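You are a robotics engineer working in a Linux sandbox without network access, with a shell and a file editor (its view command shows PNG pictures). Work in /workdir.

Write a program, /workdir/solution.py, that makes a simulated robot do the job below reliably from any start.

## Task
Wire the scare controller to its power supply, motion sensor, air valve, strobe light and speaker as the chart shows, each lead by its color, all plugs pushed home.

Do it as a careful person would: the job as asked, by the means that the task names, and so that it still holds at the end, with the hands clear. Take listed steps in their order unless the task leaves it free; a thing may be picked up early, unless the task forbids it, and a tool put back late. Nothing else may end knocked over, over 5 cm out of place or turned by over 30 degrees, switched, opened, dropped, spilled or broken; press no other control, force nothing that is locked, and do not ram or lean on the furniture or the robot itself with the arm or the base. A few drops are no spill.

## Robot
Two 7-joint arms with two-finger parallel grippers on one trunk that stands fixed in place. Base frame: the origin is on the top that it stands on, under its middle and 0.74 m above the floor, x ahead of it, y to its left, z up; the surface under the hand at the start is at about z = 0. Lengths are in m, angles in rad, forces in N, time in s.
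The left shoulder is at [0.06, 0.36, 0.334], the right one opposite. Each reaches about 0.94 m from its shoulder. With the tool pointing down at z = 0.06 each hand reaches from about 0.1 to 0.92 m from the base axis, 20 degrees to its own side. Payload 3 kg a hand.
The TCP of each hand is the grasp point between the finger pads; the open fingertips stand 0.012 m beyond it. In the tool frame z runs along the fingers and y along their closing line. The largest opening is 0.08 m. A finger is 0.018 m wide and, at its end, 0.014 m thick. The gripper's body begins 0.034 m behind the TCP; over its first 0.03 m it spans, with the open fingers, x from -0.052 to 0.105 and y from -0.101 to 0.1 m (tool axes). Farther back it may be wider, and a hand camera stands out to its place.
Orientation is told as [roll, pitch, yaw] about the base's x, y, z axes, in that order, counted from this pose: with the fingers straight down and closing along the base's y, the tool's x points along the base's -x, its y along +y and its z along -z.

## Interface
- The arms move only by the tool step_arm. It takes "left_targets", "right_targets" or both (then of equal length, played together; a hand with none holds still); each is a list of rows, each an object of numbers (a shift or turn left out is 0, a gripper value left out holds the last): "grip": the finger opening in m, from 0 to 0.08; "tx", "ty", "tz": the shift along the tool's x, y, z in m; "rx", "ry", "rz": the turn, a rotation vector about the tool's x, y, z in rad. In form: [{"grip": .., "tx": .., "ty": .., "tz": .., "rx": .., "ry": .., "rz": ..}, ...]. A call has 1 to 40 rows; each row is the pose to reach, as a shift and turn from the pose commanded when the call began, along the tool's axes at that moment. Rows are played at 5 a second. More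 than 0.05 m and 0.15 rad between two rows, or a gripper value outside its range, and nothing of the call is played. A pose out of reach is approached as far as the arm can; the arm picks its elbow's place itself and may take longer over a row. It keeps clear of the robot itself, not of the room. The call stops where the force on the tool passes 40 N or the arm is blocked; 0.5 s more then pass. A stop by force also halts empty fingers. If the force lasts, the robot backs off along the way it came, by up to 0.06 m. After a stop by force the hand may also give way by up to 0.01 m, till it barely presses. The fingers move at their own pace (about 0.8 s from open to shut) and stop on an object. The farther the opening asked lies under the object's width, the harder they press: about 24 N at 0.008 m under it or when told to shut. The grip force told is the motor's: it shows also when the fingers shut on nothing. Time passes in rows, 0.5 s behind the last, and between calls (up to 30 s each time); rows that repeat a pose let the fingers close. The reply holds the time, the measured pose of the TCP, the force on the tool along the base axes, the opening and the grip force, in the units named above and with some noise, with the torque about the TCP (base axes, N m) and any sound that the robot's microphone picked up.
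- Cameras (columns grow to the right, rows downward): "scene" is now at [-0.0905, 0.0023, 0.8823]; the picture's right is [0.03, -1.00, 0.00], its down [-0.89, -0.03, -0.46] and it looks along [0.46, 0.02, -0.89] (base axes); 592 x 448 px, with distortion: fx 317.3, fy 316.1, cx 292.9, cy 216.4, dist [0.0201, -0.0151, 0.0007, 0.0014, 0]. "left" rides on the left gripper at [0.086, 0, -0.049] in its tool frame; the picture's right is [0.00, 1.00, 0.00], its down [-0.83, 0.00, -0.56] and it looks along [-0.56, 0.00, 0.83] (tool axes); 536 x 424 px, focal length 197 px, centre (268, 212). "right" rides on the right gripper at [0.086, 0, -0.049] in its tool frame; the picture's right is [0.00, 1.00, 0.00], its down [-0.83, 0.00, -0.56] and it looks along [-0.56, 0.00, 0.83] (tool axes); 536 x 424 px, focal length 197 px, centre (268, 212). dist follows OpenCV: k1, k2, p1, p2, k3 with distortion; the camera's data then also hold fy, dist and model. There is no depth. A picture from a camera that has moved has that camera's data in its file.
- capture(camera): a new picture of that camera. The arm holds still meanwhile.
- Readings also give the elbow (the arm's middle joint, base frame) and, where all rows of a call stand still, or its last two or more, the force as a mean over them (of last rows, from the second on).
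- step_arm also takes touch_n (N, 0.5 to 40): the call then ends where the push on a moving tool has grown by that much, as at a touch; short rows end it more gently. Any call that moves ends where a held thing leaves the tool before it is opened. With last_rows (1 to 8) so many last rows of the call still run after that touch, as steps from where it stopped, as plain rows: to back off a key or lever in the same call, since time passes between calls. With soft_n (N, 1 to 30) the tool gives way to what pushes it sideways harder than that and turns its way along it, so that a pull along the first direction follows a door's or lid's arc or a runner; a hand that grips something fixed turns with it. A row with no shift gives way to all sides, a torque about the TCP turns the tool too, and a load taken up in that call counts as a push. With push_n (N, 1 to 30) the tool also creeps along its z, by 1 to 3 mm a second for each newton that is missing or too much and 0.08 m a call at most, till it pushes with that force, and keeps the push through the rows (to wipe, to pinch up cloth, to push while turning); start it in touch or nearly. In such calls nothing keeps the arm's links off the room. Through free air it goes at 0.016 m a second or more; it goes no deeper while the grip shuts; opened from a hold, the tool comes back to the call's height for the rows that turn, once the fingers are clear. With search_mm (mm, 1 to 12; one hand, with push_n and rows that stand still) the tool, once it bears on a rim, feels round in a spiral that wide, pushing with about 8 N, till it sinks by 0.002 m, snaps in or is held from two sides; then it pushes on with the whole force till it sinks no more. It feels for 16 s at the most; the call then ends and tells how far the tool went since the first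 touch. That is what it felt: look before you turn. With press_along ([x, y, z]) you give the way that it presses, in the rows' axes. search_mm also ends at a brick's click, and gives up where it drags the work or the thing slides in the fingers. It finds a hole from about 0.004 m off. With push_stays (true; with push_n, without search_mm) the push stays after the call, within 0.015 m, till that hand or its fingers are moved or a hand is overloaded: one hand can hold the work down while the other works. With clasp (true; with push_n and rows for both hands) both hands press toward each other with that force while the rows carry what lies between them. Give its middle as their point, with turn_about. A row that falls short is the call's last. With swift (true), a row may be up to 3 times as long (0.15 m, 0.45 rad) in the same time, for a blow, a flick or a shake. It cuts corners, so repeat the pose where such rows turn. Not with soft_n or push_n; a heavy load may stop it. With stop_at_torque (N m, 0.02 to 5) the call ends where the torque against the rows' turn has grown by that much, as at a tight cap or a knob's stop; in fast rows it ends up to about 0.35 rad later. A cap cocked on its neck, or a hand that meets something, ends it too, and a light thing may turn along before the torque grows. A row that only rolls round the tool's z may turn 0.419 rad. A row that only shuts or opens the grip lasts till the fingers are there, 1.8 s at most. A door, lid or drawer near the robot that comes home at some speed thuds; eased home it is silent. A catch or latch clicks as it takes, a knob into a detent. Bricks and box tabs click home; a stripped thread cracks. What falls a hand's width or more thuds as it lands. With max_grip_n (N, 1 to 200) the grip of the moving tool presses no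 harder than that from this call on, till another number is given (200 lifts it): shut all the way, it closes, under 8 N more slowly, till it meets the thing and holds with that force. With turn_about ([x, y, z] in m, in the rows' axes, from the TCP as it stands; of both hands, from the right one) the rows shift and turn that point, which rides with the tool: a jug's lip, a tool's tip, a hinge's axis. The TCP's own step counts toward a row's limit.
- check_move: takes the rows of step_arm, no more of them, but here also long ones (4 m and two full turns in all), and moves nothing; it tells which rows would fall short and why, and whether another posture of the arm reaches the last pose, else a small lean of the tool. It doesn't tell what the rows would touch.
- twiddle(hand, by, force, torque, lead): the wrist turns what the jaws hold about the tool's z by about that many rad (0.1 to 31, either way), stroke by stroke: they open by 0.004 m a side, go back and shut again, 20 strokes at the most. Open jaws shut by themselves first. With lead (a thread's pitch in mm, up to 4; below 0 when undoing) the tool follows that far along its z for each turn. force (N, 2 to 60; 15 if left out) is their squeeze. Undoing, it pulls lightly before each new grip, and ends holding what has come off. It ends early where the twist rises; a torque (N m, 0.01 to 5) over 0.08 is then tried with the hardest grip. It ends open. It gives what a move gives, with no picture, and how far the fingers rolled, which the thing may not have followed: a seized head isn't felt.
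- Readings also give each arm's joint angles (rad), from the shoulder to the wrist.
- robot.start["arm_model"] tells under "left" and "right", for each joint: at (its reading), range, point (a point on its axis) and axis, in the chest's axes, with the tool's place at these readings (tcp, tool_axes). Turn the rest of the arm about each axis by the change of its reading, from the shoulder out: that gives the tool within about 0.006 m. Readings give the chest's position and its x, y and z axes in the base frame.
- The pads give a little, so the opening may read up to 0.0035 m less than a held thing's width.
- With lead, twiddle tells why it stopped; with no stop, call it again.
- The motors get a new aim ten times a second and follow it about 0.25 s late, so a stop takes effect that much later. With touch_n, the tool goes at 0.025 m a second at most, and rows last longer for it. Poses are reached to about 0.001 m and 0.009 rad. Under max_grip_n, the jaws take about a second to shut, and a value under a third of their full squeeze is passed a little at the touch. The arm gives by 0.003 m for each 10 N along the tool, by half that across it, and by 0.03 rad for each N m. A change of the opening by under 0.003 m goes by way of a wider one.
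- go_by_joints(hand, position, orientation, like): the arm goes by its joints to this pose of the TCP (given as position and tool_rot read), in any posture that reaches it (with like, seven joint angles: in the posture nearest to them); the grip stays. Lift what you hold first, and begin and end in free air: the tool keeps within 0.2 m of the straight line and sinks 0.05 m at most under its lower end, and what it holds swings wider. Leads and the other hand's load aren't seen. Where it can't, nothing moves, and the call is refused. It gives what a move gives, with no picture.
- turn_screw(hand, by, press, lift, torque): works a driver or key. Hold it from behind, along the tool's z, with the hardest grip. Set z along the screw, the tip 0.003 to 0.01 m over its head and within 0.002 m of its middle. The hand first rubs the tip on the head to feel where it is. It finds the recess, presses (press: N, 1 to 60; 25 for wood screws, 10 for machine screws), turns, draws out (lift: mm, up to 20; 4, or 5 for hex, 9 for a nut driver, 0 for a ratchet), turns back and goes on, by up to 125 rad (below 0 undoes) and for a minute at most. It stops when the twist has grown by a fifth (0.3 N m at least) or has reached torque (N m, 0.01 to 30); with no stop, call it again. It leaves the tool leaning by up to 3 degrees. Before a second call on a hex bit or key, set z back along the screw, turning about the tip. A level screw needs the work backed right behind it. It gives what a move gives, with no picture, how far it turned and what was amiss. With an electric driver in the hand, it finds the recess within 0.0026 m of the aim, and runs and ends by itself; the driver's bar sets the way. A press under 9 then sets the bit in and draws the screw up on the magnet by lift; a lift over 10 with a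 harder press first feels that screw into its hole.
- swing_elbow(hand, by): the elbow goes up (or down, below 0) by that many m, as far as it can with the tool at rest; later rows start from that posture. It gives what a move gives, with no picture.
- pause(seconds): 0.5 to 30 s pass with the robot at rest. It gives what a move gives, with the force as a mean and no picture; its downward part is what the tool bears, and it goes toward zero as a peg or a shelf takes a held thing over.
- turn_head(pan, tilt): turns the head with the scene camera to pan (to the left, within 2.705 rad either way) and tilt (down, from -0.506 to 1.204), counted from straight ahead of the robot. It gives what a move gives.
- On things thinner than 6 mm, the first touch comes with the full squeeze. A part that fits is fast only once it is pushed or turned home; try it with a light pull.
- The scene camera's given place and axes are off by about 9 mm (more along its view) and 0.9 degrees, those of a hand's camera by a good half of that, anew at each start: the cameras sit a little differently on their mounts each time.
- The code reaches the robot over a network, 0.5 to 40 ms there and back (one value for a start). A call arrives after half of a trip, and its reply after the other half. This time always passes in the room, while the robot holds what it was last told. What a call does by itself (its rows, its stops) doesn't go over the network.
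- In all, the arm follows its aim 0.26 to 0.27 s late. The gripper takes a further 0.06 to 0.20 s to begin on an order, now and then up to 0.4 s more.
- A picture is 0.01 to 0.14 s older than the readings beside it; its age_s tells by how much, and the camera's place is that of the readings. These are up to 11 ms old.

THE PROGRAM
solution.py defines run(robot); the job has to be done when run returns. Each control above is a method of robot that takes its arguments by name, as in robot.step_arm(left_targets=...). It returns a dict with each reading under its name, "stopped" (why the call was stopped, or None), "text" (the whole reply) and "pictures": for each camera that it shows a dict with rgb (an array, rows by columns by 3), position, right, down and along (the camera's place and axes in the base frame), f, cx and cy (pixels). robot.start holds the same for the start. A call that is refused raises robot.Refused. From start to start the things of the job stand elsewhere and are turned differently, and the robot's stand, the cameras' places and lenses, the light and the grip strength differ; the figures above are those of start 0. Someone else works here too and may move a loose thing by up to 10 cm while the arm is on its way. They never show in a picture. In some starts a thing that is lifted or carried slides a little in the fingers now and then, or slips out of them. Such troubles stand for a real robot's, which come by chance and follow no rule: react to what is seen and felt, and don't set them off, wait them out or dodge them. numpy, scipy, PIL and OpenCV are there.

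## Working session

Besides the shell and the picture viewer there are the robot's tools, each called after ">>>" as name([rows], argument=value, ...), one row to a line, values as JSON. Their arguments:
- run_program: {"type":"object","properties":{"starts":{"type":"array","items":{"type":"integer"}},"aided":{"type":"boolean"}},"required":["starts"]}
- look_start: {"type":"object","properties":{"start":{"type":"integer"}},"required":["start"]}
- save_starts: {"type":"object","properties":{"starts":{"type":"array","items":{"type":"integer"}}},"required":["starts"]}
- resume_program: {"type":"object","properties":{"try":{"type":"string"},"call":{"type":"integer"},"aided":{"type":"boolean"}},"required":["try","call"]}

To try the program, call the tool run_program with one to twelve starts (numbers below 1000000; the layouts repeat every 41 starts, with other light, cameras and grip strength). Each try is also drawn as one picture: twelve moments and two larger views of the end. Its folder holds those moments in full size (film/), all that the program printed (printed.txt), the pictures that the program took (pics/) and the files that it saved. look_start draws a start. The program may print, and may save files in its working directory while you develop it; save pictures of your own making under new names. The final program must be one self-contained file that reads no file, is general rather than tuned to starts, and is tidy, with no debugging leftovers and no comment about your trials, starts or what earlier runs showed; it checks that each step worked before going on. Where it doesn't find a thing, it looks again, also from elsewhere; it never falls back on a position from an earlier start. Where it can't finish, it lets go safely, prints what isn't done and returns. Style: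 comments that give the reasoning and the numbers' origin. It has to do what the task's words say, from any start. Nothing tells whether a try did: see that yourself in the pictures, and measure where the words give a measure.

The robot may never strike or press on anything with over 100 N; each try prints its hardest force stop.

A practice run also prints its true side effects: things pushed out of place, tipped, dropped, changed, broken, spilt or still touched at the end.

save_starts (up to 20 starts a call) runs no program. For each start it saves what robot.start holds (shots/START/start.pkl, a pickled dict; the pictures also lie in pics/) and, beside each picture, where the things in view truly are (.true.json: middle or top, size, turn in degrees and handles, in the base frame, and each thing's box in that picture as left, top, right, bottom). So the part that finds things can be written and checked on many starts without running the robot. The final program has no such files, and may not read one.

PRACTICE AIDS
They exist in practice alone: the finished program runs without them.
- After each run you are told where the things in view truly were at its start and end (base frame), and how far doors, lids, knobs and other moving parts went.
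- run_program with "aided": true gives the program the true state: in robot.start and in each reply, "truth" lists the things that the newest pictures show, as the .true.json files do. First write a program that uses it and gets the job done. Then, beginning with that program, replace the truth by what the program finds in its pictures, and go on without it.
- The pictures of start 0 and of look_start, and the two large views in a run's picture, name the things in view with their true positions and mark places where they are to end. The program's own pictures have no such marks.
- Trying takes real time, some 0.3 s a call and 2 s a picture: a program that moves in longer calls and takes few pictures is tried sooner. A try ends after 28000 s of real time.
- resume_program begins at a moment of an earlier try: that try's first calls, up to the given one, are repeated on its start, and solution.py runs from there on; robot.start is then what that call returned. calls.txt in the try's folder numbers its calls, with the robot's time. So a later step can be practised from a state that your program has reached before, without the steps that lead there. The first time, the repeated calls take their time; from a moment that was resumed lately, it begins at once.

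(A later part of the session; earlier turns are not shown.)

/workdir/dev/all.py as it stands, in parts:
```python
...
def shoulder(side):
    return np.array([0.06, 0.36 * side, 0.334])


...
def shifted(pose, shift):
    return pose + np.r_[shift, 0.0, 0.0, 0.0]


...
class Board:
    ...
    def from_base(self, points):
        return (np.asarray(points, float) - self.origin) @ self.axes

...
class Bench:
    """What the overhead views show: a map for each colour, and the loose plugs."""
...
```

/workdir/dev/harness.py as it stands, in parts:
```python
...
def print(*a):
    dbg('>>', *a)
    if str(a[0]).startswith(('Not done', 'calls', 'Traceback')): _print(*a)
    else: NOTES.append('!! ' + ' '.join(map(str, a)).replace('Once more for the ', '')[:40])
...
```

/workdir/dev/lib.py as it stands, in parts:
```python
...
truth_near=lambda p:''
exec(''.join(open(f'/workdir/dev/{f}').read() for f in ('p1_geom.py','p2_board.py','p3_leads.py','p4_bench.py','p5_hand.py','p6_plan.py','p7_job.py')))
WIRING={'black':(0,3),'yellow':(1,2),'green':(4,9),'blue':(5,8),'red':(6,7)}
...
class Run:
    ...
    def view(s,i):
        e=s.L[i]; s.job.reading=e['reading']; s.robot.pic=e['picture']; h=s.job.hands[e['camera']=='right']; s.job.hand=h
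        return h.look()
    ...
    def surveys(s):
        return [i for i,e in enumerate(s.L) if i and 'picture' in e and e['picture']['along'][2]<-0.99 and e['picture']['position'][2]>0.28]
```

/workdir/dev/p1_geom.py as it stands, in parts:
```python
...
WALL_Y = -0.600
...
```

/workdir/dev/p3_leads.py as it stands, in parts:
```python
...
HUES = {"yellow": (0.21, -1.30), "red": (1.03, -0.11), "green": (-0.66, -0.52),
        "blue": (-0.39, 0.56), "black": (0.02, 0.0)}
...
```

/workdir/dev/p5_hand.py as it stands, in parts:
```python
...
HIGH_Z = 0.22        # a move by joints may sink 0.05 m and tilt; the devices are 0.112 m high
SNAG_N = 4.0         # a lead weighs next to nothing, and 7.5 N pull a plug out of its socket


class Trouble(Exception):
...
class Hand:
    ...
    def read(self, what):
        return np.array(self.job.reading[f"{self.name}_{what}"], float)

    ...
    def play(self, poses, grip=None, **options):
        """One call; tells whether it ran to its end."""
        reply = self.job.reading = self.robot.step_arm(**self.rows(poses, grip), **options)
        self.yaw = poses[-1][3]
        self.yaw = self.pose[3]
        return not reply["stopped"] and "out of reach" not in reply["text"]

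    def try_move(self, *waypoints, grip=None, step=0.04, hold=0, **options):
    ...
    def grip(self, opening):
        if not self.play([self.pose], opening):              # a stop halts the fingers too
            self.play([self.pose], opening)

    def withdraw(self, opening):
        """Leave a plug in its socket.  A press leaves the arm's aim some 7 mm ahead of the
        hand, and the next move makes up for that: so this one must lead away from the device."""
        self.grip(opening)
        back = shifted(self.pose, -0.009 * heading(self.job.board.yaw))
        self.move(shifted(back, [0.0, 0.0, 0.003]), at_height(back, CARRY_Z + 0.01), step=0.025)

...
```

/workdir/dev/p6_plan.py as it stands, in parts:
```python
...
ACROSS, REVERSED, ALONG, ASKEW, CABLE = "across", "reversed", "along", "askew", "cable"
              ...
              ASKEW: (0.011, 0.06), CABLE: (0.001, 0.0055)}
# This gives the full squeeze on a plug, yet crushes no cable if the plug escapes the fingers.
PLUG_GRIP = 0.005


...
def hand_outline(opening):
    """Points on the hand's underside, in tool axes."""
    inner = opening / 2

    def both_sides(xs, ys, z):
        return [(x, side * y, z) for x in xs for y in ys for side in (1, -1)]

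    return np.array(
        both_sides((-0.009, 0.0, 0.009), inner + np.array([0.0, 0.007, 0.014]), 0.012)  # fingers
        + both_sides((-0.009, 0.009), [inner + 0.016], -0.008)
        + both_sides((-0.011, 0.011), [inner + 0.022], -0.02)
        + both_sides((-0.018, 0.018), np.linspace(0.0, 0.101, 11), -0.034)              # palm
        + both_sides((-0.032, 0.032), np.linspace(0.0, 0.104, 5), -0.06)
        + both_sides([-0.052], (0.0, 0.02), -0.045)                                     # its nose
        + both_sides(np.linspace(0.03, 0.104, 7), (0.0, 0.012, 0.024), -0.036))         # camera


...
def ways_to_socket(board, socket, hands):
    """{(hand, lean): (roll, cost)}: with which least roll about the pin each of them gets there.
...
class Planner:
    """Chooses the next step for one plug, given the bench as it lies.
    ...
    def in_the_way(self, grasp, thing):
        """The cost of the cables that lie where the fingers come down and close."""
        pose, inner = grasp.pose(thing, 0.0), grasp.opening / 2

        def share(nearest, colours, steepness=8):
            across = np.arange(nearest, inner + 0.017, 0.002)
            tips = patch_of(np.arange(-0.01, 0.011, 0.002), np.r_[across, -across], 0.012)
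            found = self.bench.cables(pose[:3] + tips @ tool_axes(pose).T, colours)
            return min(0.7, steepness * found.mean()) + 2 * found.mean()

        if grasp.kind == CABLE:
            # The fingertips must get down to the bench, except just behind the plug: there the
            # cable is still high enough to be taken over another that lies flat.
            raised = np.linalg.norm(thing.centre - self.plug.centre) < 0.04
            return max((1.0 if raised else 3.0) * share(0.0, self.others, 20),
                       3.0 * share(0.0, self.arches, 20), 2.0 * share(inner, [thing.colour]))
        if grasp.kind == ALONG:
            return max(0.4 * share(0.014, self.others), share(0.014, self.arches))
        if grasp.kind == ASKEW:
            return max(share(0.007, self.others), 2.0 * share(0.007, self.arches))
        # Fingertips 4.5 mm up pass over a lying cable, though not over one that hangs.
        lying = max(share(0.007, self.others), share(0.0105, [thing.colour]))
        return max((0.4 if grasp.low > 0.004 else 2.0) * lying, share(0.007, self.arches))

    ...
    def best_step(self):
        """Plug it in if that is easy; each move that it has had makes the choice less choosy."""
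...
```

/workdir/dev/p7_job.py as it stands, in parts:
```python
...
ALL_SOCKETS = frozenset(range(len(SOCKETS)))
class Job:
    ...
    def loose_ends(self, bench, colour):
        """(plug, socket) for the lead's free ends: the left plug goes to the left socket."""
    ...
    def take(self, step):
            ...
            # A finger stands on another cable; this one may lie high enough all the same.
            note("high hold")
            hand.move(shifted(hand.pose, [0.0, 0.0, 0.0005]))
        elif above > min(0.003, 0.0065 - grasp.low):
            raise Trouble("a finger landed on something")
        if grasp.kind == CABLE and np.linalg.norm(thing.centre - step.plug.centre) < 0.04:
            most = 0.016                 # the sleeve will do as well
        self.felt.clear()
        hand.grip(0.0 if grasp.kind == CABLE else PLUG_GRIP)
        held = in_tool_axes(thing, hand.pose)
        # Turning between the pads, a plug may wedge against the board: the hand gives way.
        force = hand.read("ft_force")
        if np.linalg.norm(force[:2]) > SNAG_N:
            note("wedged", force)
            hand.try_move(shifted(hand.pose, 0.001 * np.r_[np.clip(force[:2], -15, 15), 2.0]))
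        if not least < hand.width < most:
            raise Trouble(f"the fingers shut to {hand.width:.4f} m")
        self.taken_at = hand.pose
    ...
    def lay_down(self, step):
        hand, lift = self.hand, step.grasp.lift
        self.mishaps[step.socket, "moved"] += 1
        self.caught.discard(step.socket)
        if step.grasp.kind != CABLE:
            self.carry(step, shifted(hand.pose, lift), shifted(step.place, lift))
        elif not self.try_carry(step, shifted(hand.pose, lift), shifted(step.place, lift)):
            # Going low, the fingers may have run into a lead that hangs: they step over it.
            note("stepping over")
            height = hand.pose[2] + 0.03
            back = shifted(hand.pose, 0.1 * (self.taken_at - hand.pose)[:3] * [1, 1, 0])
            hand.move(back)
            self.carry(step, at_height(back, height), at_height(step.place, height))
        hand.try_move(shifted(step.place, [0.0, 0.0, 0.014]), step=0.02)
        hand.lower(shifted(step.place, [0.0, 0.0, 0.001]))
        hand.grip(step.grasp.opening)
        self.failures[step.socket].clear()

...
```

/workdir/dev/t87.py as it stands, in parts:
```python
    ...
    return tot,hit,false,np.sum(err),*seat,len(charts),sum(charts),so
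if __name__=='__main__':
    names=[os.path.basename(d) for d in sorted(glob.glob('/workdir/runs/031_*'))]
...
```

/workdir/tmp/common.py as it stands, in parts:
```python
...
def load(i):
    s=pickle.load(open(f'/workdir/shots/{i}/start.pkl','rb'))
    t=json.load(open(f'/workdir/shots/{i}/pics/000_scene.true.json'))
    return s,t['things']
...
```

```bash
cd /workdir && grep -n -B3 -A1 "#371 " runs/030_start92/log.txt | cut -c1-200; cat > solution.py <<'EOF'
def show(tag, r):
    print(tag, r["clock"], r["left_position"], "F", r["left_ft_force"], "w", r["left_gripper_width"], "g", r["left_grasp_force"], (r["stopped"] or "")[:90])
def run(robot):
    show("start", robot.start)
    show("soft", robot.step_arm(left_targets=[{"grip": 0.005}], max_grip_n=6.0))
    show("full", robot.step_arm(left_targets=[{"grip": 0.005}], max_grip_n=200.0))
    show("open", robot.step_arm(left_targets=[{"grip": 0.028}]))
    show("lift", robot.step_arm(left_targets=[{"tz": -0.02}, {"tz": -0.06}, {"tz": -0.1}]))
    for n in (6.0, 7.5):
        show("open", robot.step_arm(left_targets=[{"grip": 0.08}], max_grip_n=200.0))
        for k in range(2):
            show("air %s" % n, robot.step_arm(left_targets=[{"grip": 0.005}], max_grip_n=n))
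EOF
```

```text
559-aim 2 [ 0.2232 -0.0256  0.0083] [-107.6266   -2.4274] m0.80 c0.02 ERR [-1.7  0.7  1.2] tilt 90/92 yaw 167.0
560-    #369 l t=690.8 [0.2238, -0.0223, 0.0359] [0.01, -0.26, -1.881] F [-0.2, -0.5, 0.3] w 0.0286    
561-    #370 l t=693.1 [0.2236, -0.0229, 0.0193] [0.002, -0.263, -1.882] F [0.5, 0.2, 0.2] w 0.0286 {'touch_n': 3.0}   
562:    #371 l t=694.0 [0.2231, -0.0197, 0.0265] [-0.007, -0.269, -1.88] F [-1.0, 1.7, 6.0] w 0.0  stopped in row 1 (left hand): the force on the tool passed its limit at 70 N (the readings are from a
563-    #372 l t=694.8 [0.223, -0.0205, 0.0268] [-0.005, -0.269, -1.878] F [-1.2, 0.7, 0.6] w 0.0    
```

>>> resume_program(try="030_start92", call=370)

```text
start 92: the program ran to its end; ended at 719 s after 10 calls; force stops 0; side effects: none; picture: runs/043_start92/film.png
truly, at the start (base frame, m): yellow lead middle [0.355, 0.191, 0.003]; yellow plug middle [0.346, 0.431, 0.007], turned -178.0 degrees; yellow plug middle [0.364, -0.049, 0.007], turned 2.0 degrees; black lead middle [0.251, 0.08, 0.003]; black plug middle [0.299, 0.309, 0.007], turned -21.0 degrees; black plug middle [0.221, -0.151, 0.007], turned -173.0 degrees; green lead middle [0.305, 0.148, 0.003]; green plug middle [0.265, 0.42, 0.007], turned 8.0 degrees; green plug middle [0.342, -0.125, 0.007], turned -172.0 degrees; blue lead middle [0.393, -0.039, 0.003]; blue plug middle [0.401, 0.199, 0.007], turned 178.0 degrees; blue plug middle [0.384, -0.276, 0.007], turned -2.0 degrees; red lead middle [0.269, -0.018, 0.004]; red plug middle [0.232, 0.217, 0.007], turned 6.0 degrees; red plug middle [0.299, -0.253, 0.007], turned -172.0 degrees; wiring chart middle [0.676, 0.039, 0.133], turned -91.0 degrees
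truly, at the end (base frame, m): yellow lead middle [0.337, 0.174, 0.018]; yellow plug middle [0.438, 0.265, 0.042], turned 35.0 degrees; yellow plug middle [0.438, 0.183, 0.042], turned 76.0 degrees; black lead middle [0.307, 0.191, 0.015]; black plug middle [0.436, 0.365, 0.042], turned -87.0 degrees; green lead middle [0.264, 0.146, 0.005]; green plug middle [0.269, 0.414, 0.007], turned -169.0 degrees; green plug middle [0.176, -0.102, 0.008], turned -90.0 degrees; blue lead middle [0.346, -0.014, 0.02]; blue plug middle [0.436, 0.051, 0.042], turned -163.0 degrees; blue plug middle [0.436, -0.168, 0.042], turned -93.0 degrees; red lead middle [0.314, -0.02, 0.02]; red plug middle [0.436, 0.007, 0.042], turned -160.0 degrees; red plug middle [0.436, -0.075, 0.042], turned 179.0 degrees; wiring chart middle [0.676, 0.039, 0.133], turned -91.0 degrees
start 693.1 [0.2238, -0.0228, 0.0193] F [-1.0, 0.5, -0.1] w 0.0282 g 0.0 
soft 698.6 [0.2237, -0.0227, 0.019] F [0.7, 0.4, 0.0] w 0.0163 g 7.3 
full 699.9 [0.2236, -0.0227, 0.0201] F [-0.3, -0.1, 4.3] w 0.0132 g 38.5 
open 701.2 [0.2235, -0.0225, 0.0201] F [0.6, 0.2, 0.2] w 0.0283 g 0.1 
lift 703.1 [0.2333, -0.0015, 0.1158] F [0.6, 0.0, -0.5] w 0.0283 g 0.0 
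open 705.2 [0.2333, -0.0006, 0.1156] F [-0.1, -1.1, -0.2] w 0.0801 g 0.1 
air 6.0 710.7 [0.2335, -0.0006, 0.1153] F [0.1, -1.1, 0.3] w 0.0062 g 0.0 
air 6.0 711.5 [0.2335, -0.0006, 0.1153] F [-0.9, -0.1, -0.9] w 0.0062 g 0.0 
open 712.8 [0.2335, -0.0006, 0.1153] F [-1.5, 0.1, -0.2] w 0.08 g 0.0 
air 7.5 718.3 [0.2336, -0.0006, 0.1156] F [0.1, -0.5, 0.0] w 0.0063 g 0.0 
air 7.5 719.1 [0.2336, -0.0006, 0.1156] F [-0.2, 0.3, -0.6] w 0.0063 g 0.2
```

```bash
cd /workdir/dev && mkdir -p old16 && cp p?_*.py old16/ && python3 - <<'EOF'
def sub(f,a,b):
    s=open(f).read(); assert s.count(a)==1,(f,a,s.count(a)); open(f,'w').write(s.replace(a,b))
sub('p6_plan.py','''        + both_sides(np.linspace(0.03, 0.104, 7), (0.0, 0.012, 0.024), -0.036))         # camera
''','''        + both_sides(np.linspace(0.03, 0.104, 7), (0.0, 0.012, 0.024), -0.036)          # camera
        + both_sides([0.105], (0.0, 0.021), -0.07))                                     # its back
''')
sub('p5_hand.py','''    def withdraw(self, opening):''','''    def close_on_plug(self):
        """Shut slowly, which the jaws do under 8 N, and only then squeeze in full.  At speed they
        may knock the plug out from between them and ride up on it."""
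        self.play([self.pose], PLUG_GRIP, max_grip_n=6.0)
        if not self.play([self.pose], PLUG_GRIP, max_grip_n=200.0):
            self.play([self.pose], PLUG_GRIP)

    def withdraw(self, opening):''')
sub('p6_plan.py','''# This gives the full squeeze on a plug, yet crushes no cable if the plug escapes the fingers.
PLUG_GRIP = 0.005
''','')
sub('p5_hand.py','''pull a plug out of its socket
''','''pull a plug out of its socket
PLUG_GRIP = 0.005    # gives the full squeeze on a plug, yet crushes no cable if the plug escapes
''')
sub('p7_job.py','''        hand.grip(0.0 if grasp.kind == CABLE else PLUG_GRIP)
''','''        if grasp.kind == CABLE:
            hand.grip(0.0)
        else:
            hand.close_on_plug()
''')
sub('p7_job.py','''        hand.try_move(shifted(step.place, [0.0, 0.0, 0.014]), step=0.02)
''','''        hand.try_move(shifted(step.place, [0.0, 0.0, 0.014]), step=0.02, touch_n=2 * SNAG_N)
''')
EOF
cat > t89.py <<'EOF'
import sys,os,glob
mode=sys.argv[1]
src=open('lib.py').read()
if mode=='old': src=src.replace("/workdir/dev/{f}","/workdir/dev/old16/{f}")
exec(src)
from multiprocessing import Pool
def one(name):
    R=Run(name); job=R.job
    for h in job.hands: h.elbow_room = R.board.from_base(shoulder(h.side))[1] > WALL_Y + 0.4
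    job.ways={k:ways_to_socket(job.board,k,job.hands) for k in ALL_SOCKETS}
    S=R.surveys(); a,b=[(a,b) for a,b in zip(S,S[1:]) if b==a+1][0]
    B=Bench([R.view(a),R.view(b)],R.board); out={}
    for c in HUES:
        for plug,s in job.loose_ends(B,c):
            st=Planner(job,B,plug,s).best_step()
            out[name,s]=(plug.centre[:2].round(2),st and (round(float(st.cost),2),st.grasp.kind,st.place is None))
    return out,{(name,k):sorted((h.name,l) for h,l in w) for k,w in job.ways.items()}
if __name__=='__main__':
    names={int(f.split('/')[3][9:])%41:f.split('/')[3] for f in sorted(glob.glob('/workdir/runs/0[1234][0-9]_*/log.txt')) if int(f.split('/')[3][:3])>=17 and 'sockets' in open(f).read()}
    res={};ways={}
    with Pool(2) as P:
        for r,w in P.map(one,sorted(names.values())): res.update(r); ways.update(w)
    pickle.dump((res,ways),open(f'/workdir/tmp/first_{mode}.pkl','wb')); print(len(names),len(res))
EOF
(time timeout 280 python3 t89.py old; timeout 280 python3 t89.py new) 2>&1 | grep -v "^$\|user\|sys"; python3 - <<'EOF'
import pickle
(a,wa),(b,wb)=(pickle.load(open(f'/workdir/tmp/first_{m}.pkl','rb')) for m in ('old','new'))
print('ways same',wa==wb)
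for k in a:
    x,y=a[k][1],b[k][1]
    if (x is None)!=(y is None) or (x and abs(x[0]-y[0])>0.1): print(k,a[k][0],x,y)
EOF
```

```text
40 400
real	3m1.562s
40 400
ways same True
```

```bash
cd /workdir/dev && ls && cat build.sh && wc -l p*.py && bash build.sh final && wc -l ../solution.py && awk 'length>100' ../solution.py | wc -l && grep -n -i -E "dbg|note\(|truth|open\(|pickle" ../solution.py; python3 -m py_compile ../solution.py && echo ok
```

```text
all.py
build.sh
e1.py
e2.py
e3.py
e4.py
e5.py
e6.py
e7.py
e8.py
e9.py
ed.py
fin.py
harness.py
lib.py
logs.py
old10
old11
old12
old13
old14
old15
old16
old4
old5
old6
old7
old8
old9
p1_geom.py
p2_board.py
p3_leads.py
p4_bench.py
p5_hand.py
p6_plan.py
p7_job.py
seat.py
show.py
stops.py
t1.py
t10.py
t11.py
t12.py
t13.py
t14.py
t15.py
t16.py
t17.py
t18.py
t19.py
t2.py
t20.py
t21.py
t22.py
t23.py
t24.py
t25.py
t26.py
t27.py
t28.py
t29.py
t3.py
t30.py
t31.py
t32.py
t33.py
t34.py
t35.py
t36.py
t37.py
t38.py
t39.py
t4.py
t40.py
t41.py
t42.py
t43.py
t44.py
t45.py
t46.py
t47.py
t48.py
t49.py
t5.py
t50.py
t51.py
t52.py
t53.py
t54.py
t55.py
t56.py
t57.py
t58.py
t59.py
t6.py
t60.py
t61.py
t62.py
t63.py
t64.py
t65.py
t66.py
t67.py
t68.py
t69.py
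t7.py
t70.py
t71.py
t72.py
t73.py
t74.py
t75.py
t76.py
t77.py
t78.py
t79.py
t8.py
t80.py
t81.py
t82.py
t83.py
t84.py
t85.py
t86.py
t87.py
t88.py
t89.py
t9.py
t_board.py
x_collect.py
x_far.py
x_hook.py
x_press.py
x_reach.py
cd /workdir/dev
cat p1_geom.py p2_board.py p3_leads.py p4_bench.py p5_hand.py p6_plan.py p7_job.py > all.py
if [ "$1" = final ]; then grep -v -E '^\s*(dbg|note)\(|# dbg\(' all.py > ../solution.py; else cat all.py harness.py > ../solution.py; fi
python3 -m py_compile ../solution.py
  177 p1_geom.py
   98 p2_board.py
  207 p3_leads.py
  185 p4_bench.py
  227 p5_hand.py
  432 p6_plan.py
  581 p7_job.py
 1907 total
1880 ../solution.py
0
ok
```

```bash
cd /workdir && sed -n 1,480p solution.py
```

```text
"""Wire the scare controller as its chart shows.

The hand cameras measure the board, read the chart and map the leads by colour.  Then, again
and again: look at the bench, choose one step and carry it out.  A step takes a plug to its
socket, or first lays it where it can be taken well.  Nothing is assumed to have stayed where it
was, so a failed step only leads to another look.  At the end every plug is pressed home.
"""
import collections
import dataclasses
import functools
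import itertools

import cv2
import numpy as np
from scipy import ndimage, sparse
from scipy.optimize import least_squares, minimize
from scipy.sparse.csgraph import dijkstra
from scipy.spatial.distance import cdist
from scipy.spatial.transform import Rotation

# ---------------------------------------------------------------- the job's things
# Board frame: origin on the bench under the controller's middle socket, x into the
# devices' front faces, y to the left, z up.  Sizes were measured in hand-camera
# pictures and by touch; where the board stands is found anew in every run.
SOCKET_Y = np.array([0.270, 0.170, 0.088, 0.044, 0.0, -0.044, -0.088, -0.170, -0.263, -0.370])
SOCKET_Z = 0.042
SOCKETS = np.stack([np.zeros(10), SOCKET_Y, np.full(10, SOCKET_Z)], axis=1)
CONTROLLER = ((0.0, 0.090), (-0.113, 0.113), (0.014, 0.078))
PLATE = ((-0.013, 0.110), (-0.416, 0.333), (0.0, 0.014))
DEVICES = ((0.0, 0.100), (-0.410, 0.320), (0.0, 0.078))
WALL_Y = -0.600
FIXTURES = [PLATE, DEVICES,
            ((0.010, 0.050), (0.150, 0.190), (0.0, 0.098)),          # the sensor's dome
            ((0.028, 0.070), (-0.192, -0.148), (0.0, 0.112)),        # the valve's fittings
            ((-0.228, 0.100), (0.381, 0.700), (0.0, 0.020)),         # the stand of other parts
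            ((-0.228, 0.100), (0.395, 0.700), (0.0, 0.100)),         # and what is on it
            ((-0.600, 0.400), (-0.900, WALL_Y), (0.0, 2.0))]         # the wall on the right
SEATED_PLUG = ((-0.042, 0.0), (-0.0095, 0.0095), (-0.009, 0.009))    # about its socket
CABLE_LENGTH = {"yellow": 0.43, "red": 0.43, "green": 0.50, "blue": 0.43, "black": 0.43}

HANDS = ("left", "right")
DOWN = np.diag([-1.0, 1.0, -1.0])        # the tool's axes at zero roll, pitch and yaw
CAMERA = np.array([0.086, 0.0, -0.049])  # in tool axes


def shoulder(side):
    return np.array([0.06, 0.36 * side, 0.334])


def turn_z(angle):
    c, s = np.cos(angle), np.sin(angle)
    return np.array([[c, -s, 0.0], [s, c, 0.0], [0.0, 0.0, 1.0]])


def make_pose(position, yaw=0.0, lean=0.0, roll=0.0):
    """A tool pose: it faces along yaw with its camera behind, the fingers lean forward,
    and the whole hand is then rolled about the level line that it faces along."""
    return np.array([*position, yaw, lean, roll], float)


def tool_axes(pose):
    return Rotation.from_euler("ZXY", [pose[3], pose[5], -pose[4]]).as_matrix() @ DOWN


def shifted(pose, shift):
    return pose + np.r_[shift, 0.0, 0.0, 0.0]


def at_height(pose, z):
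    return shifted(pose, [0.0, 0.0, z - pose[2]])


def heading(angle):
    return np.stack([np.cos(angle), np.sin(angle), 0.0 * angle], axis=-1)


def wrap(angle):
    return (angle + np.pi) % (2 * np.pi) - np.pi


def box_corners(box):
    return np.array([[x, y, z] for x in box[0] for y in box[1] for z in box[2]])


def patch_of(xs, ys, z=0.0):
    """A level grid of points."""
    return np.stack(np.meshgrid(xs, ys, [z], indexing="ij"), axis=-1)[:, :, 0]


class Board:
    """The place of the device board in the base frame."""

    def __init__(self, x, y, yaw):
        self.origin = np.array([x, y, 0.0])
        self.yaw = yaw
        self.axes = turn_z(yaw)

    def to_base(self, points):
        return np.asarray(points, float) @ self.axes.T + self.origin

    def from_base(self, points):
        return (np.asarray(points, float) - self.origin) @ self.axes

    def socket(self, index):
        return self.to_base(SOCKETS[index])

    def entry(self, index):
        """Where the cable leaves a plug that sits in this socket."""
        return self.to_base(SOCKETS[index] - [0.04, 0.0, 0.0])

    def depth(self, points):
        """How far the points lie in front of the devices."""
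        return -self.from_base(points)[..., 0]


class View:
    """One picture with its camera.  The mount is a correction (shift, turn) in camera axes, and
    the gains are one for red, green and blue."""

    def __init__(self, picture, mount=np.zeros(6), gains=1.0):
        self.picture = picture
        self.rgb = np.float32(picture["rgb"] * gains)
        axes = np.stack([picture[k] for k in ("right", "down", "along")], axis=1)
        self.position = picture["position"] + axes @ mount[:3]
        self.axes = axes @ Rotation.from_rotvec(mount[3:]).as_matrix()
        self.focal = np.array([picture["f"], picture.get("fy", picture["f"])])
        self.centre = np.array([picture["cx"], picture["cy"]]) - 0.5
        self.dist = picture.get("dist")
        self.dark = np.zeros(self.rgb.shape[:2], np.uint8)   # where black can't be told
        self.blind = np.zeros_like(self.dark)                # where no loose lead can

    def shares(self):
        shares = colour_shares(self.rgb)
        shares["black"] *= 1 - self.dark
        return shares

    def mark(self, mask, corners):
        """Draw a convex thing into one of the masks."""
        pairs = np.array(list(itertools.combinations(corners, 2)))
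        points = np.linspace(pairs[:, 0], pairs[:, 1], 30).reshape(-1, 3)
        points = points[(points - self.position) @ self.axes[:, 2] > 0.02]
        if len(points):
            cv2.fillConvexPoly(mask, cv2.convexHull(np.int32(self.project(points).round())), 1)

    def trusted(self, pixels, colour):
        at = pixels[:, 1], pixels[:, 0]
        return (1.0 - self.blind[at]) * (1.0 - self.dark[at] * (colour == "black"))

    def slant(self, points):
        """The tangent of the angle between the vertical and the line of sight."""
        line = self.position - points
        return np.linalg.norm(line[..., :2], axis=-1) / line[..., 2]

    def project(self, points):
        local = (np.asarray(points, float) - self.position) @ self.axes
        flat = local[..., :2] / np.maximum(local[..., 2:], 1e-3)
        if self.dist is not None:
            k1, k2, p1, p2, k3 = self.dist
            x, y = flat[..., 0], flat[..., 1]
            r2 = np.minimum(x * x + y * y, 2.0)
            gain = 1 + r2 * (k1 + r2 * (k2 + r2 * k3))
            flat = np.stack([x * gain + 2 * p1 * x * y + p2 * (r2 + 2 * x * x),
                             y * gain + p1 * (r2 + 2 * y * y) + 2 * p2 * x * y], axis=-1)
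        return flat * self.focal + self.centre

    def on_level(self, pixels, z):
        """Where the rays through these pixels meet the height z (distortion left out)."""
        flat = (np.asarray(pixels, float) - self.centre) / self.focal
        rays = np.concatenate([flat, np.ones_like(flat[..., :1])], axis=-1) @ self.axes.T
        return self.position + rays * (z - self.position[2]) / np.minimum(rays[..., 2:], -1e-3)

    def sample(self, image, points, outside=0.0):
        """The image's values at a 2-D array of points in space."""
        pixels = np.clip(self.project(points), -1e4, 1e4).astype(np.float32)
        return cv2.remap(image, pixels[..., 0], pixels[..., 1], cv2.INTER_LINEAR,
                         borderMode=cv2.BORDER_CONSTANT, borderValue=(outside,) * 4)


# ---------------------------------------------------------------- finding the board
def is_orange(rgb):
    """The controller's paint, by colour ratios so that brightness doesn't matter."""
    red, green, blue = np.moveaxis(rgb + 4, -1, 0)
    return (red > 1.65 * green) & (red < 4.0 * green) & (blue < 0.64 * green)


def rough_board(view):
    """The board from the controller's outline, or None.  The cameras' mounts are not exact, so
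    this is off by up to 0.04 m from the head, and by 0.01 m from a hand close by."""
    mask = is_orange(view.rgb).astype(np.uint8)
    for operation in (cv2.MORPH_CLOSE, cv2.MORPH_OPEN):      # lettering out, thin things out
        mask = cv2.morphologyEx(mask, operation, np.ones((5, 5)))
    count, labels, stats, centres = cv2.connectedComponentsWithStats(mask)
    if count < 2:
        return None
    largest = 1 + np.argmax(stats[1:, cv2.CC_STAT_AREA])
    mask = (labels == largest).astype(np.float32)

    def mismatch(place):
        drawn = np.zeros(mask.shape, np.uint8)
        corners = view.project(Board(*place).to_base(box_corners(CONTROLLER)))
        cv2.fillConvexPoly(drawn, cv2.convexHull(np.round(corners * 16).astype(np.int32)), 255,
                           cv2.LINE_AA, 4)
        return np.abs(drawn / 255 - mask).sum() / mask.sum()

    middle = view.on_level(centres[largest], np.mean(CONTROLLER[2]))
    guess = np.array([middle[0] - np.mean(CONTROLLER[0]), middle[1], 0.0])
    simplex = np.vstack([guess, guess + np.diag([0.01, 0.01, 0.05])])
    best = minimize(mismatch, guess, method="Nelder-Mead",
                    options=dict(initial_simplex=simplex, xatol=3e-4, fatol=1e-3))
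    return Board(*best.x) if best.fun < 0.3 else None


def round_marks(view, board):
    """Centres (board y, z) of the socket-like marks on the devices' front faces.

    A socket is a dark disc with a metal ring.  The faces are drawn flat, and a place counts
    where the grey values within 11 mm depend on little else than the distance from it.
    """
    cell = 0.0005
    z, y = np.meshgrid(np.arange(0.0, 0.085, cell), np.arange(-0.44, 0.34, cell), indexing="ij")
    points = board.to_base(np.stack([0 * y, y, z], axis=-1))
    face = view.sample(view.rgb.mean(axis=2), points)
    seen = view.sample(np.ones(view.rgb.shape[:2], np.float32), points)
    radius = np.hypot(*np.mgrid[-22:23, -22:23])
    whole = (radius <= 22).astype(np.float32)
    mean = cv2.filter2D(face, -1, whole / whole.sum())
    spread = cv2.filter2D(face * face, -1, whole / whole.sum()) - mean ** 2
    explained = np.zeros_like(face)
    for inner in np.arange(0, 22, 1.375):
        ring = ((radius >= inner) & (radius < inner + 1.375)).astype(np.float32)
        explained += (cv2.filter2D(face, -1, ring / ring.sum()) - mean) ** 2 * ring.sum()
    score = explained / whole.sum() / (spread + 4.0)         # 4: the variance of the grain
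    score[cv2.erode(seen, whole.astype(np.uint8)) < 1] = 0
    marks = []
    for row, column in np.argwhere((score > 0.5) & (score == cv2.dilate(score, np.ones((21, 21))))):
        near = np.s_[max(row - 2, 0):row + 3, max(column - 2, 0):column + 3]
        weight = np.maximum(score[near] - 0.85 * score[row, column], 0)
        marks.append([np.average(y[near], weights=weight), np.average(z[near], weights=weight)])
    return np.array(marks).reshape(-1, 2)


def sight_sockets(view, board, rough):
    """{socket: its pixel}.  With a rough board, the controller's row of five is searched for."""
    marks = round_marks(view, board)
    marks = marks[abs(marks[:, 1] - SOCKET_Z) < 0.025]       # higher up is a row of five lamps
    found = {}
    if rough:
        for first, last in itertools.permutations(marks, 2):
            if 0.13 < first[0] - last[0] < 0.23 and abs(first[1] - last[1]) < 0.015:
                gaps = np.linalg.norm(np.linspace(first, last, 5)[:, None] - marks, axis=2)
                if gaps.min(axis=1).max() < 0.003 and abs(first[0] + last[0]) < 0.08:
                    found = dict(zip(range(2, 7), marks[gaps.argmin(axis=1)]))
    elif len(marks):
        for socket, y in enumerate(SOCKET_Y):
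            gaps = np.linalg.norm(marks - [y, SOCKET_Z], axis=1)
            if gaps.min() < 0.012:
                found[socket] = marks[gaps.argmin()]
    return {socket: view.project(board.to_base([0.0, *mark])) for socket, mark in found.items()}


def adjust(board, sightings):
    """The board and {hand: its camera's mount} that explain all (hand, picture, sockets) best."""
    def misses(values):
        fitted, mounts = Board(*values[:3]), dict(zip(HANDS, values[3:].reshape(2, 6)))
        return np.concatenate([
            (View(picture, mounts[hand]).project(fitted.socket(list(sockets)))
             - list(sockets.values())).ravel() for hand, picture, sockets in sightings])

    # Pixels are good to about 0.4; a mount is off by some 6 mm and half a degree.
    spread = np.tile([0.006] * 3 + [0.01] * 3, 2)
    start = np.r_[board.origin[:2], board.yaw, np.zeros(12)]
    best = least_squares(lambda values: np.r_[misses(values) / 0.4, values[3:] / spread], start,
                         loss="soft_l1", f_scale=2.0, x_scale=0.01).x
    return Board(*best[:3]), dict(zip(HANDS, best[3:].reshape(2, 6)))


# ---------------------------------------------------------------- seeing the leads
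# Hues are (log red/green, log blue/green), which light and shade leave alone.
HUES = {"yellow": (0.21, -1.30), "red": (1.03, -0.11), "green": (-0.66, -0.52),
        "blue": (-0.39, 0.56), "black": (0.02, 0.0)}
BENCH_HUE = np.array([0.07, -0.23], np.float32)      # as an average camera shows the plywood


def hues(rgb):
    red, green, blue = np.log(np.moveaxis(rgb + 4, -1, 0))
    return np.stack([red - green, blue - green], axis=-1)


def white_balance(picture, bench):
    """The gains that give the bench its usual hue, given a patch of points on it.  A camera's
    colour cast can be as strong as the whole difference between the bench and a black lead."""
    view = View(picture)
    seen = view.sample(np.ones_like(view.rgb[..., 0]), bench) > 0.99
    if not seen.any():
        return np.ones(3)
    red, blue = BENCH_HUE - np.median(view.sample(hues(view.rgb), bench)[seen], axis=0)
    return np.exp([red, 0.0, blue])


def ramp(values, low, high):
    return np.clip((values - low) / (high - low), 0, 1)


def colour_shares(rgb):
    """For each lead colour, a picture of how much each pixel belongs to it (0 to 1)."""
    hue = hues(cv2.GaussianBlur(rgb, (0, 0), 0.6))
    bench = np.linalg.norm(hue - BENCH_HUE, axis=2) < 0.12
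    bench_hue = np.median(hue[bench], axis=0) if bench.sum() > 5000 else BENCH_HUE
    hue -= bench_hue
    strength = np.linalg.norm(hue, axis=2) + 1e-6
    shares = {}
    for colour, pure in HUES.items():
        pure = np.float32(pure) - bench_hue
        along = hue @ pure / np.linalg.norm(pure)
        if colour != "black":
            likeness = 0.91 if colour == "yellow" else 0.80  # orange lies close to yellow
            shares[colour] = (ramp(along / np.linalg.norm(pure), 0.17, 0.70)
                              * ramp(along / strength, likeness, likeness + 0.05))
            continue
        # Black is dark and grey: shadows keep the bench's hue, and stains are lighter.  A
        # far black cable is too thin to show its hue, so any thin dark line counts as well.
        grey = rgb.mean(axis=2) + 1
        lit = cv2.blur(grey * bench, (91, 91)) + 0.02 * np.percentile(grey, 70)
        lit /= cv2.blur(bench.astype(np.float32), (91, 91)) + 0.02
        patch = ramp(along, 0.04, 0.15) * ramp(grey / lit, 0.85, 0.62)
        line = ramp(grey / cv2.morphologyEx(grey, cv2.MORPH_CLOSE, np.ones((7, 7))), 0.85, 0.65)
        tint = np.linalg.norm(hue - pure / 2, axis=2)
        coloured = cv2.dilate(ramp(tint, 0.28, 0.40), np.ones((5, 5)))
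        # A glossy black plug mirrors the orange controller: the very dark may be tinted more.
        deep = ramp(grey / lit, 0.5, 0.38) * ramp(tint, 0.65, 0.5)
        shares[colour] = np.maximum(np.maximum(patch, line) * (1 - coloured), deep)
    return shares


def read_chart(view, board):
    """{colour: (left socket, right socket)} as the chart shows it, or None.

    The chart draws the devices side by side as they stand on the board, the controller in
    orange, with a plug of the lead's colour under every socket.
    """
    rgb = view.rgb
    mask = is_orange(rgb).astype(np.uint8)
    real = view.project(board.to_base(box_corners(CONTROLLER)))
    cv2.fillConvexPoly(mask, cv2.convexHull(np.int32(real)), 0)
    mask = cv2.morphologyEx(mask, cv2.MORPH_CLOSE, np.ones((7, 7)))
    mask = cv2.morphologyEx(mask, cv2.MORPH_OPEN, np.ones((15, 15)))
    outlines = cv2.findContours(mask, cv2.RETR_EXTERNAL, cv2.CHAIN_APPROX_SIMPLE)[0]
    if not outlines:
        return None
    # The hand's camera hangs upside down: the box's lower edge has the lowest row numbers,
    # and its left end the higher column.
    corners = cv2.boxPoints(cv2.minAreaRect(max(outlines, key=cv2.contourArea)))
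    corners = corners[np.argsort(corners[:, 1])]
    right, left = corners[:2][np.argsort(corners[:2, 0])]
    down = corners[:2].mean(axis=0) - corners[2:].mean(axis=0)
    steps = np.arange(-1.3, 2.7, 0.004)                      # in widths of the orange box
    for below in (0.14, 0.2, 0.28, 0.36):                    # in its heights
        line = (left + below * down + steps[:, None] * (right - left)).astype(np.float32)
        strip = cv2.remap(rgb, line[None, :, 0], line[None, :, 1], cv2.INTER_LINEAR,
                          borderMode=cv2.BORDER_REPLICATE)[0]
        ink = strip.min(axis=1) < 0.6 * np.median(strip.min(axis=1))
        runs = [run for run, in ndimage.find_objects(ndimage.label(ink)[0])
                if 3 < run.stop - run.start < 40]
        seen = [hues(np.median(strip[run], axis=0)) for run in runs]
        colours = [min(HUES, key=lambda c: np.linalg.norm(hue - HUES[c])) for hue in seen]
        on_controller = [i for i, run in enumerate(runs) if 0 < steps[run].mean() < 1]
        if sorted(colours) == sorted(2 * list(HUES)) and on_controller == [2, 3, 4, 5, 6]:
            return {c: tuple(i for i in range(10) if colours[i] == c) for c in HUES}
    return None


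def prism(rings, squareness):
    """Points round the plug's axis; rings are (place along the axis, half width)."""
    angle = np.linspace(0, 2 * np.pi, 16, endpoint=False)
    reach = (np.abs(np.cos(angle)) ** squareness + np.abs(np.sin(angle)) ** squareness)
    unit = np.stack([np.cos(angle), np.sin(angle)], axis=1) / reach[:, None] ** (1 / squareness)
    return np.array([[x, *(half * point)] for x, half in rings for point in unit])


# A plug's own frame: origin in the middle of its body, x toward the pin.
PLUG_HALF_LENGTH, PLUG_HALF_WIDTH = 0.015, 0.007
PLUG_BODY = prism([(0.015, 0.0064), (0.013, 0.007), (-0.008, 0.007), (-0.015, 0.0055)], 3.8)
PLUG_SLEEVE = prism([(-0.015, 0.0042), (-0.026, 0.0022)], 2.0)
LYING_CABLE = prism([(-0.022, 0.0035), (-0.045, 0.008)], 2.0)    # wherever it may bend to
HELD_CABLE = prism([(-0.022, 0.003), (-0.040, 0.003)], 2.0)      # seen end on, it hides more


class Plug:
    def __init__(self, colour, centre, axes):
        self.colour, self.centre, self.axes = colour, np.asarray(centre, float), axes
        self.match = 0.0                 # how well its outline fits the pictures, up to 1
        self.covered = 0.0               # the share of its body that other leads hide

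    @property
    def yaw(self):
        return np.arctan2(self.axes[1, 0], self.axes[0, 0])

    def place(self, points):
        return self.centre + np.asarray(points, float) @ self.axes.T

    def changed(self, change):
        """Shifted and turned by these six numbers, in its own frame."""
        turn = Rotation.from_rotvec(change[3:]).as_matrix()
        return Plug(self.colour, self.place(change[:3]), self.axes @ turn)


def depth_inside(corners, pixels):
    """How many pixels each of these lies inside the corners' convex outline."""
    outline = corners[cv2.convexHull(corners.astype(np.float32), returnPoints=False)[:, 0]]
    edges = np.roll(outline, -1, axis=0) - outline
    inward = edges[:, ::-1] * [-1, 1] / (np.linalg.norm(edges, axis=1, keepdims=True) + 1e-9)
    return (pixels @ inward.T - (outline * inward).sum(axis=1)).min(axis=1)


def plug_depth(view, plug, pixels):
    return np.maximum(*(depth_inside(view.project(plug.place(part)), pixels)
                        for part in (PLUG_BODY, PLUG_SLEEVE)))


def pixels_round(view, plug, reach, held):
    """The pixels within reach of the plug, with their shares of its own and of other colours."""
    corners = view.project(plug.place(np.vstack([PLUG_BODY, PLUG_SLEEVE])))
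    low = np.maximum(corners.min(axis=0) - reach, 0).astype(int)
    high = np.minimum(corners.max(axis=0) + reach + 1, view.rgb.shape[1::-1]).astype(int)
    pixels = np.mgrid[low[0]:max(high[0], low[0]), low[1]:max(high[1], low[1])].reshape(2, -1).T
    pixels = pixels[plug_depth(view, plug, pixels) > -reach]
    # The cable has the plug's colour, and would draw the outline along itself.
    cable = view.project(plug.place(HELD_CABLE if held else LYING_CABLE))
    pixels = pixels[depth_inside(cable, pixels) < -1.0]
    own = view.shares[plug.colour]
    if held:
        # A held plug's top is seen at a flat angle, and there it mirrors the bench.  It is 28
        # pixels wide: anything half as thin is its cable again, passing in the background.
        own = ramp(own, 0.1, 0.4)
        disc = cv2.getStructuringElement(cv2.MORPH_ELLIPSE, (15, 15))
        thin = own - cv2.dilate(cv2.morphologyEx(own, cv2.MORPH_OPEN, disc), np.ones((3, 3)))
        pixels = pixels[thin[pixels[:, 1], pixels[:, 0]] < 0.3]
    at = pixels[:, 1], pixels[:, 0]
    others = [share[at] for colour, share in view.shares.items() if colour != plug.colour]
    return pixels, own[at], np.max(others, axis=0)


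def fit_plug(views, guess, spread, held=False):
    """The plug near the guess whose outline fits its colour in the views best.

    spread tells how far each of the six numbers of Plug.changed is expected to be off.  A
    seventh number is fitted along: blur makes a colour spill over its edge by some 0.4 pixel.
    """
    spread = np.r_[spread, 0.4]
    free = spread > 0
    change = np.zeros(7)

    def misses(values, patches, blur):
        change[free] = values * spread[free]
        plug, spill = guess.changed(change[:6]), 0.15 + change[6]
        parts = [weight * (np.tanh((plug_depth(view, plug, pixels) + spill) / blur) / 2 + 0.5 - own)
                 for view, pixels, own, weight in patches]
        return np.concatenate(parts + [1.2 * values])

    values = np.zeros(free.sum())
    for reach, blur in ((12, 3.0), (5, 1.4), (3, 0.9)):      # first coarsely, then at the edge
        patches = []
        for view in views:
            pixels, own, other = pixels_round(view, guess.changed(change[:6]), reach, held)
            weight = 1 - ramp(other - own, 0.2, 0.6)         # other leads may hide it
            patches.append((view, pixels, own, weight * view.trusted(pixels, guess.colour)))
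        values = least_squares(misses, values, args=(patches, blur), ftol=1e-3, max_nfev=12).x
        change[free] = values * spread[free]
    plug = guess.changed(change[:6])
    matches = []
    for view in views:
        pixels, own, other = pixels_round(view, plug, 3, held)
        inside = plug_depth(view, plug, pixels) > 0
        weight = view.trusted(pixels, plug.colour) * (other - own < 0.4)
        matches.append(weight @ (own * inside) / (weight @ np.maximum(own, inside) + 9))
        core = depth_inside(view.project(plug.place(PLUG_BODY)), pixels) > 1.5
        plug.covered = max(plug.covered, (core & (other - own > 0.5)).sum() / (core.sum() + 1))
    plug.match = min(matches)
    # A plug goes in at any roll about its pin, so the roll is not kept.
```

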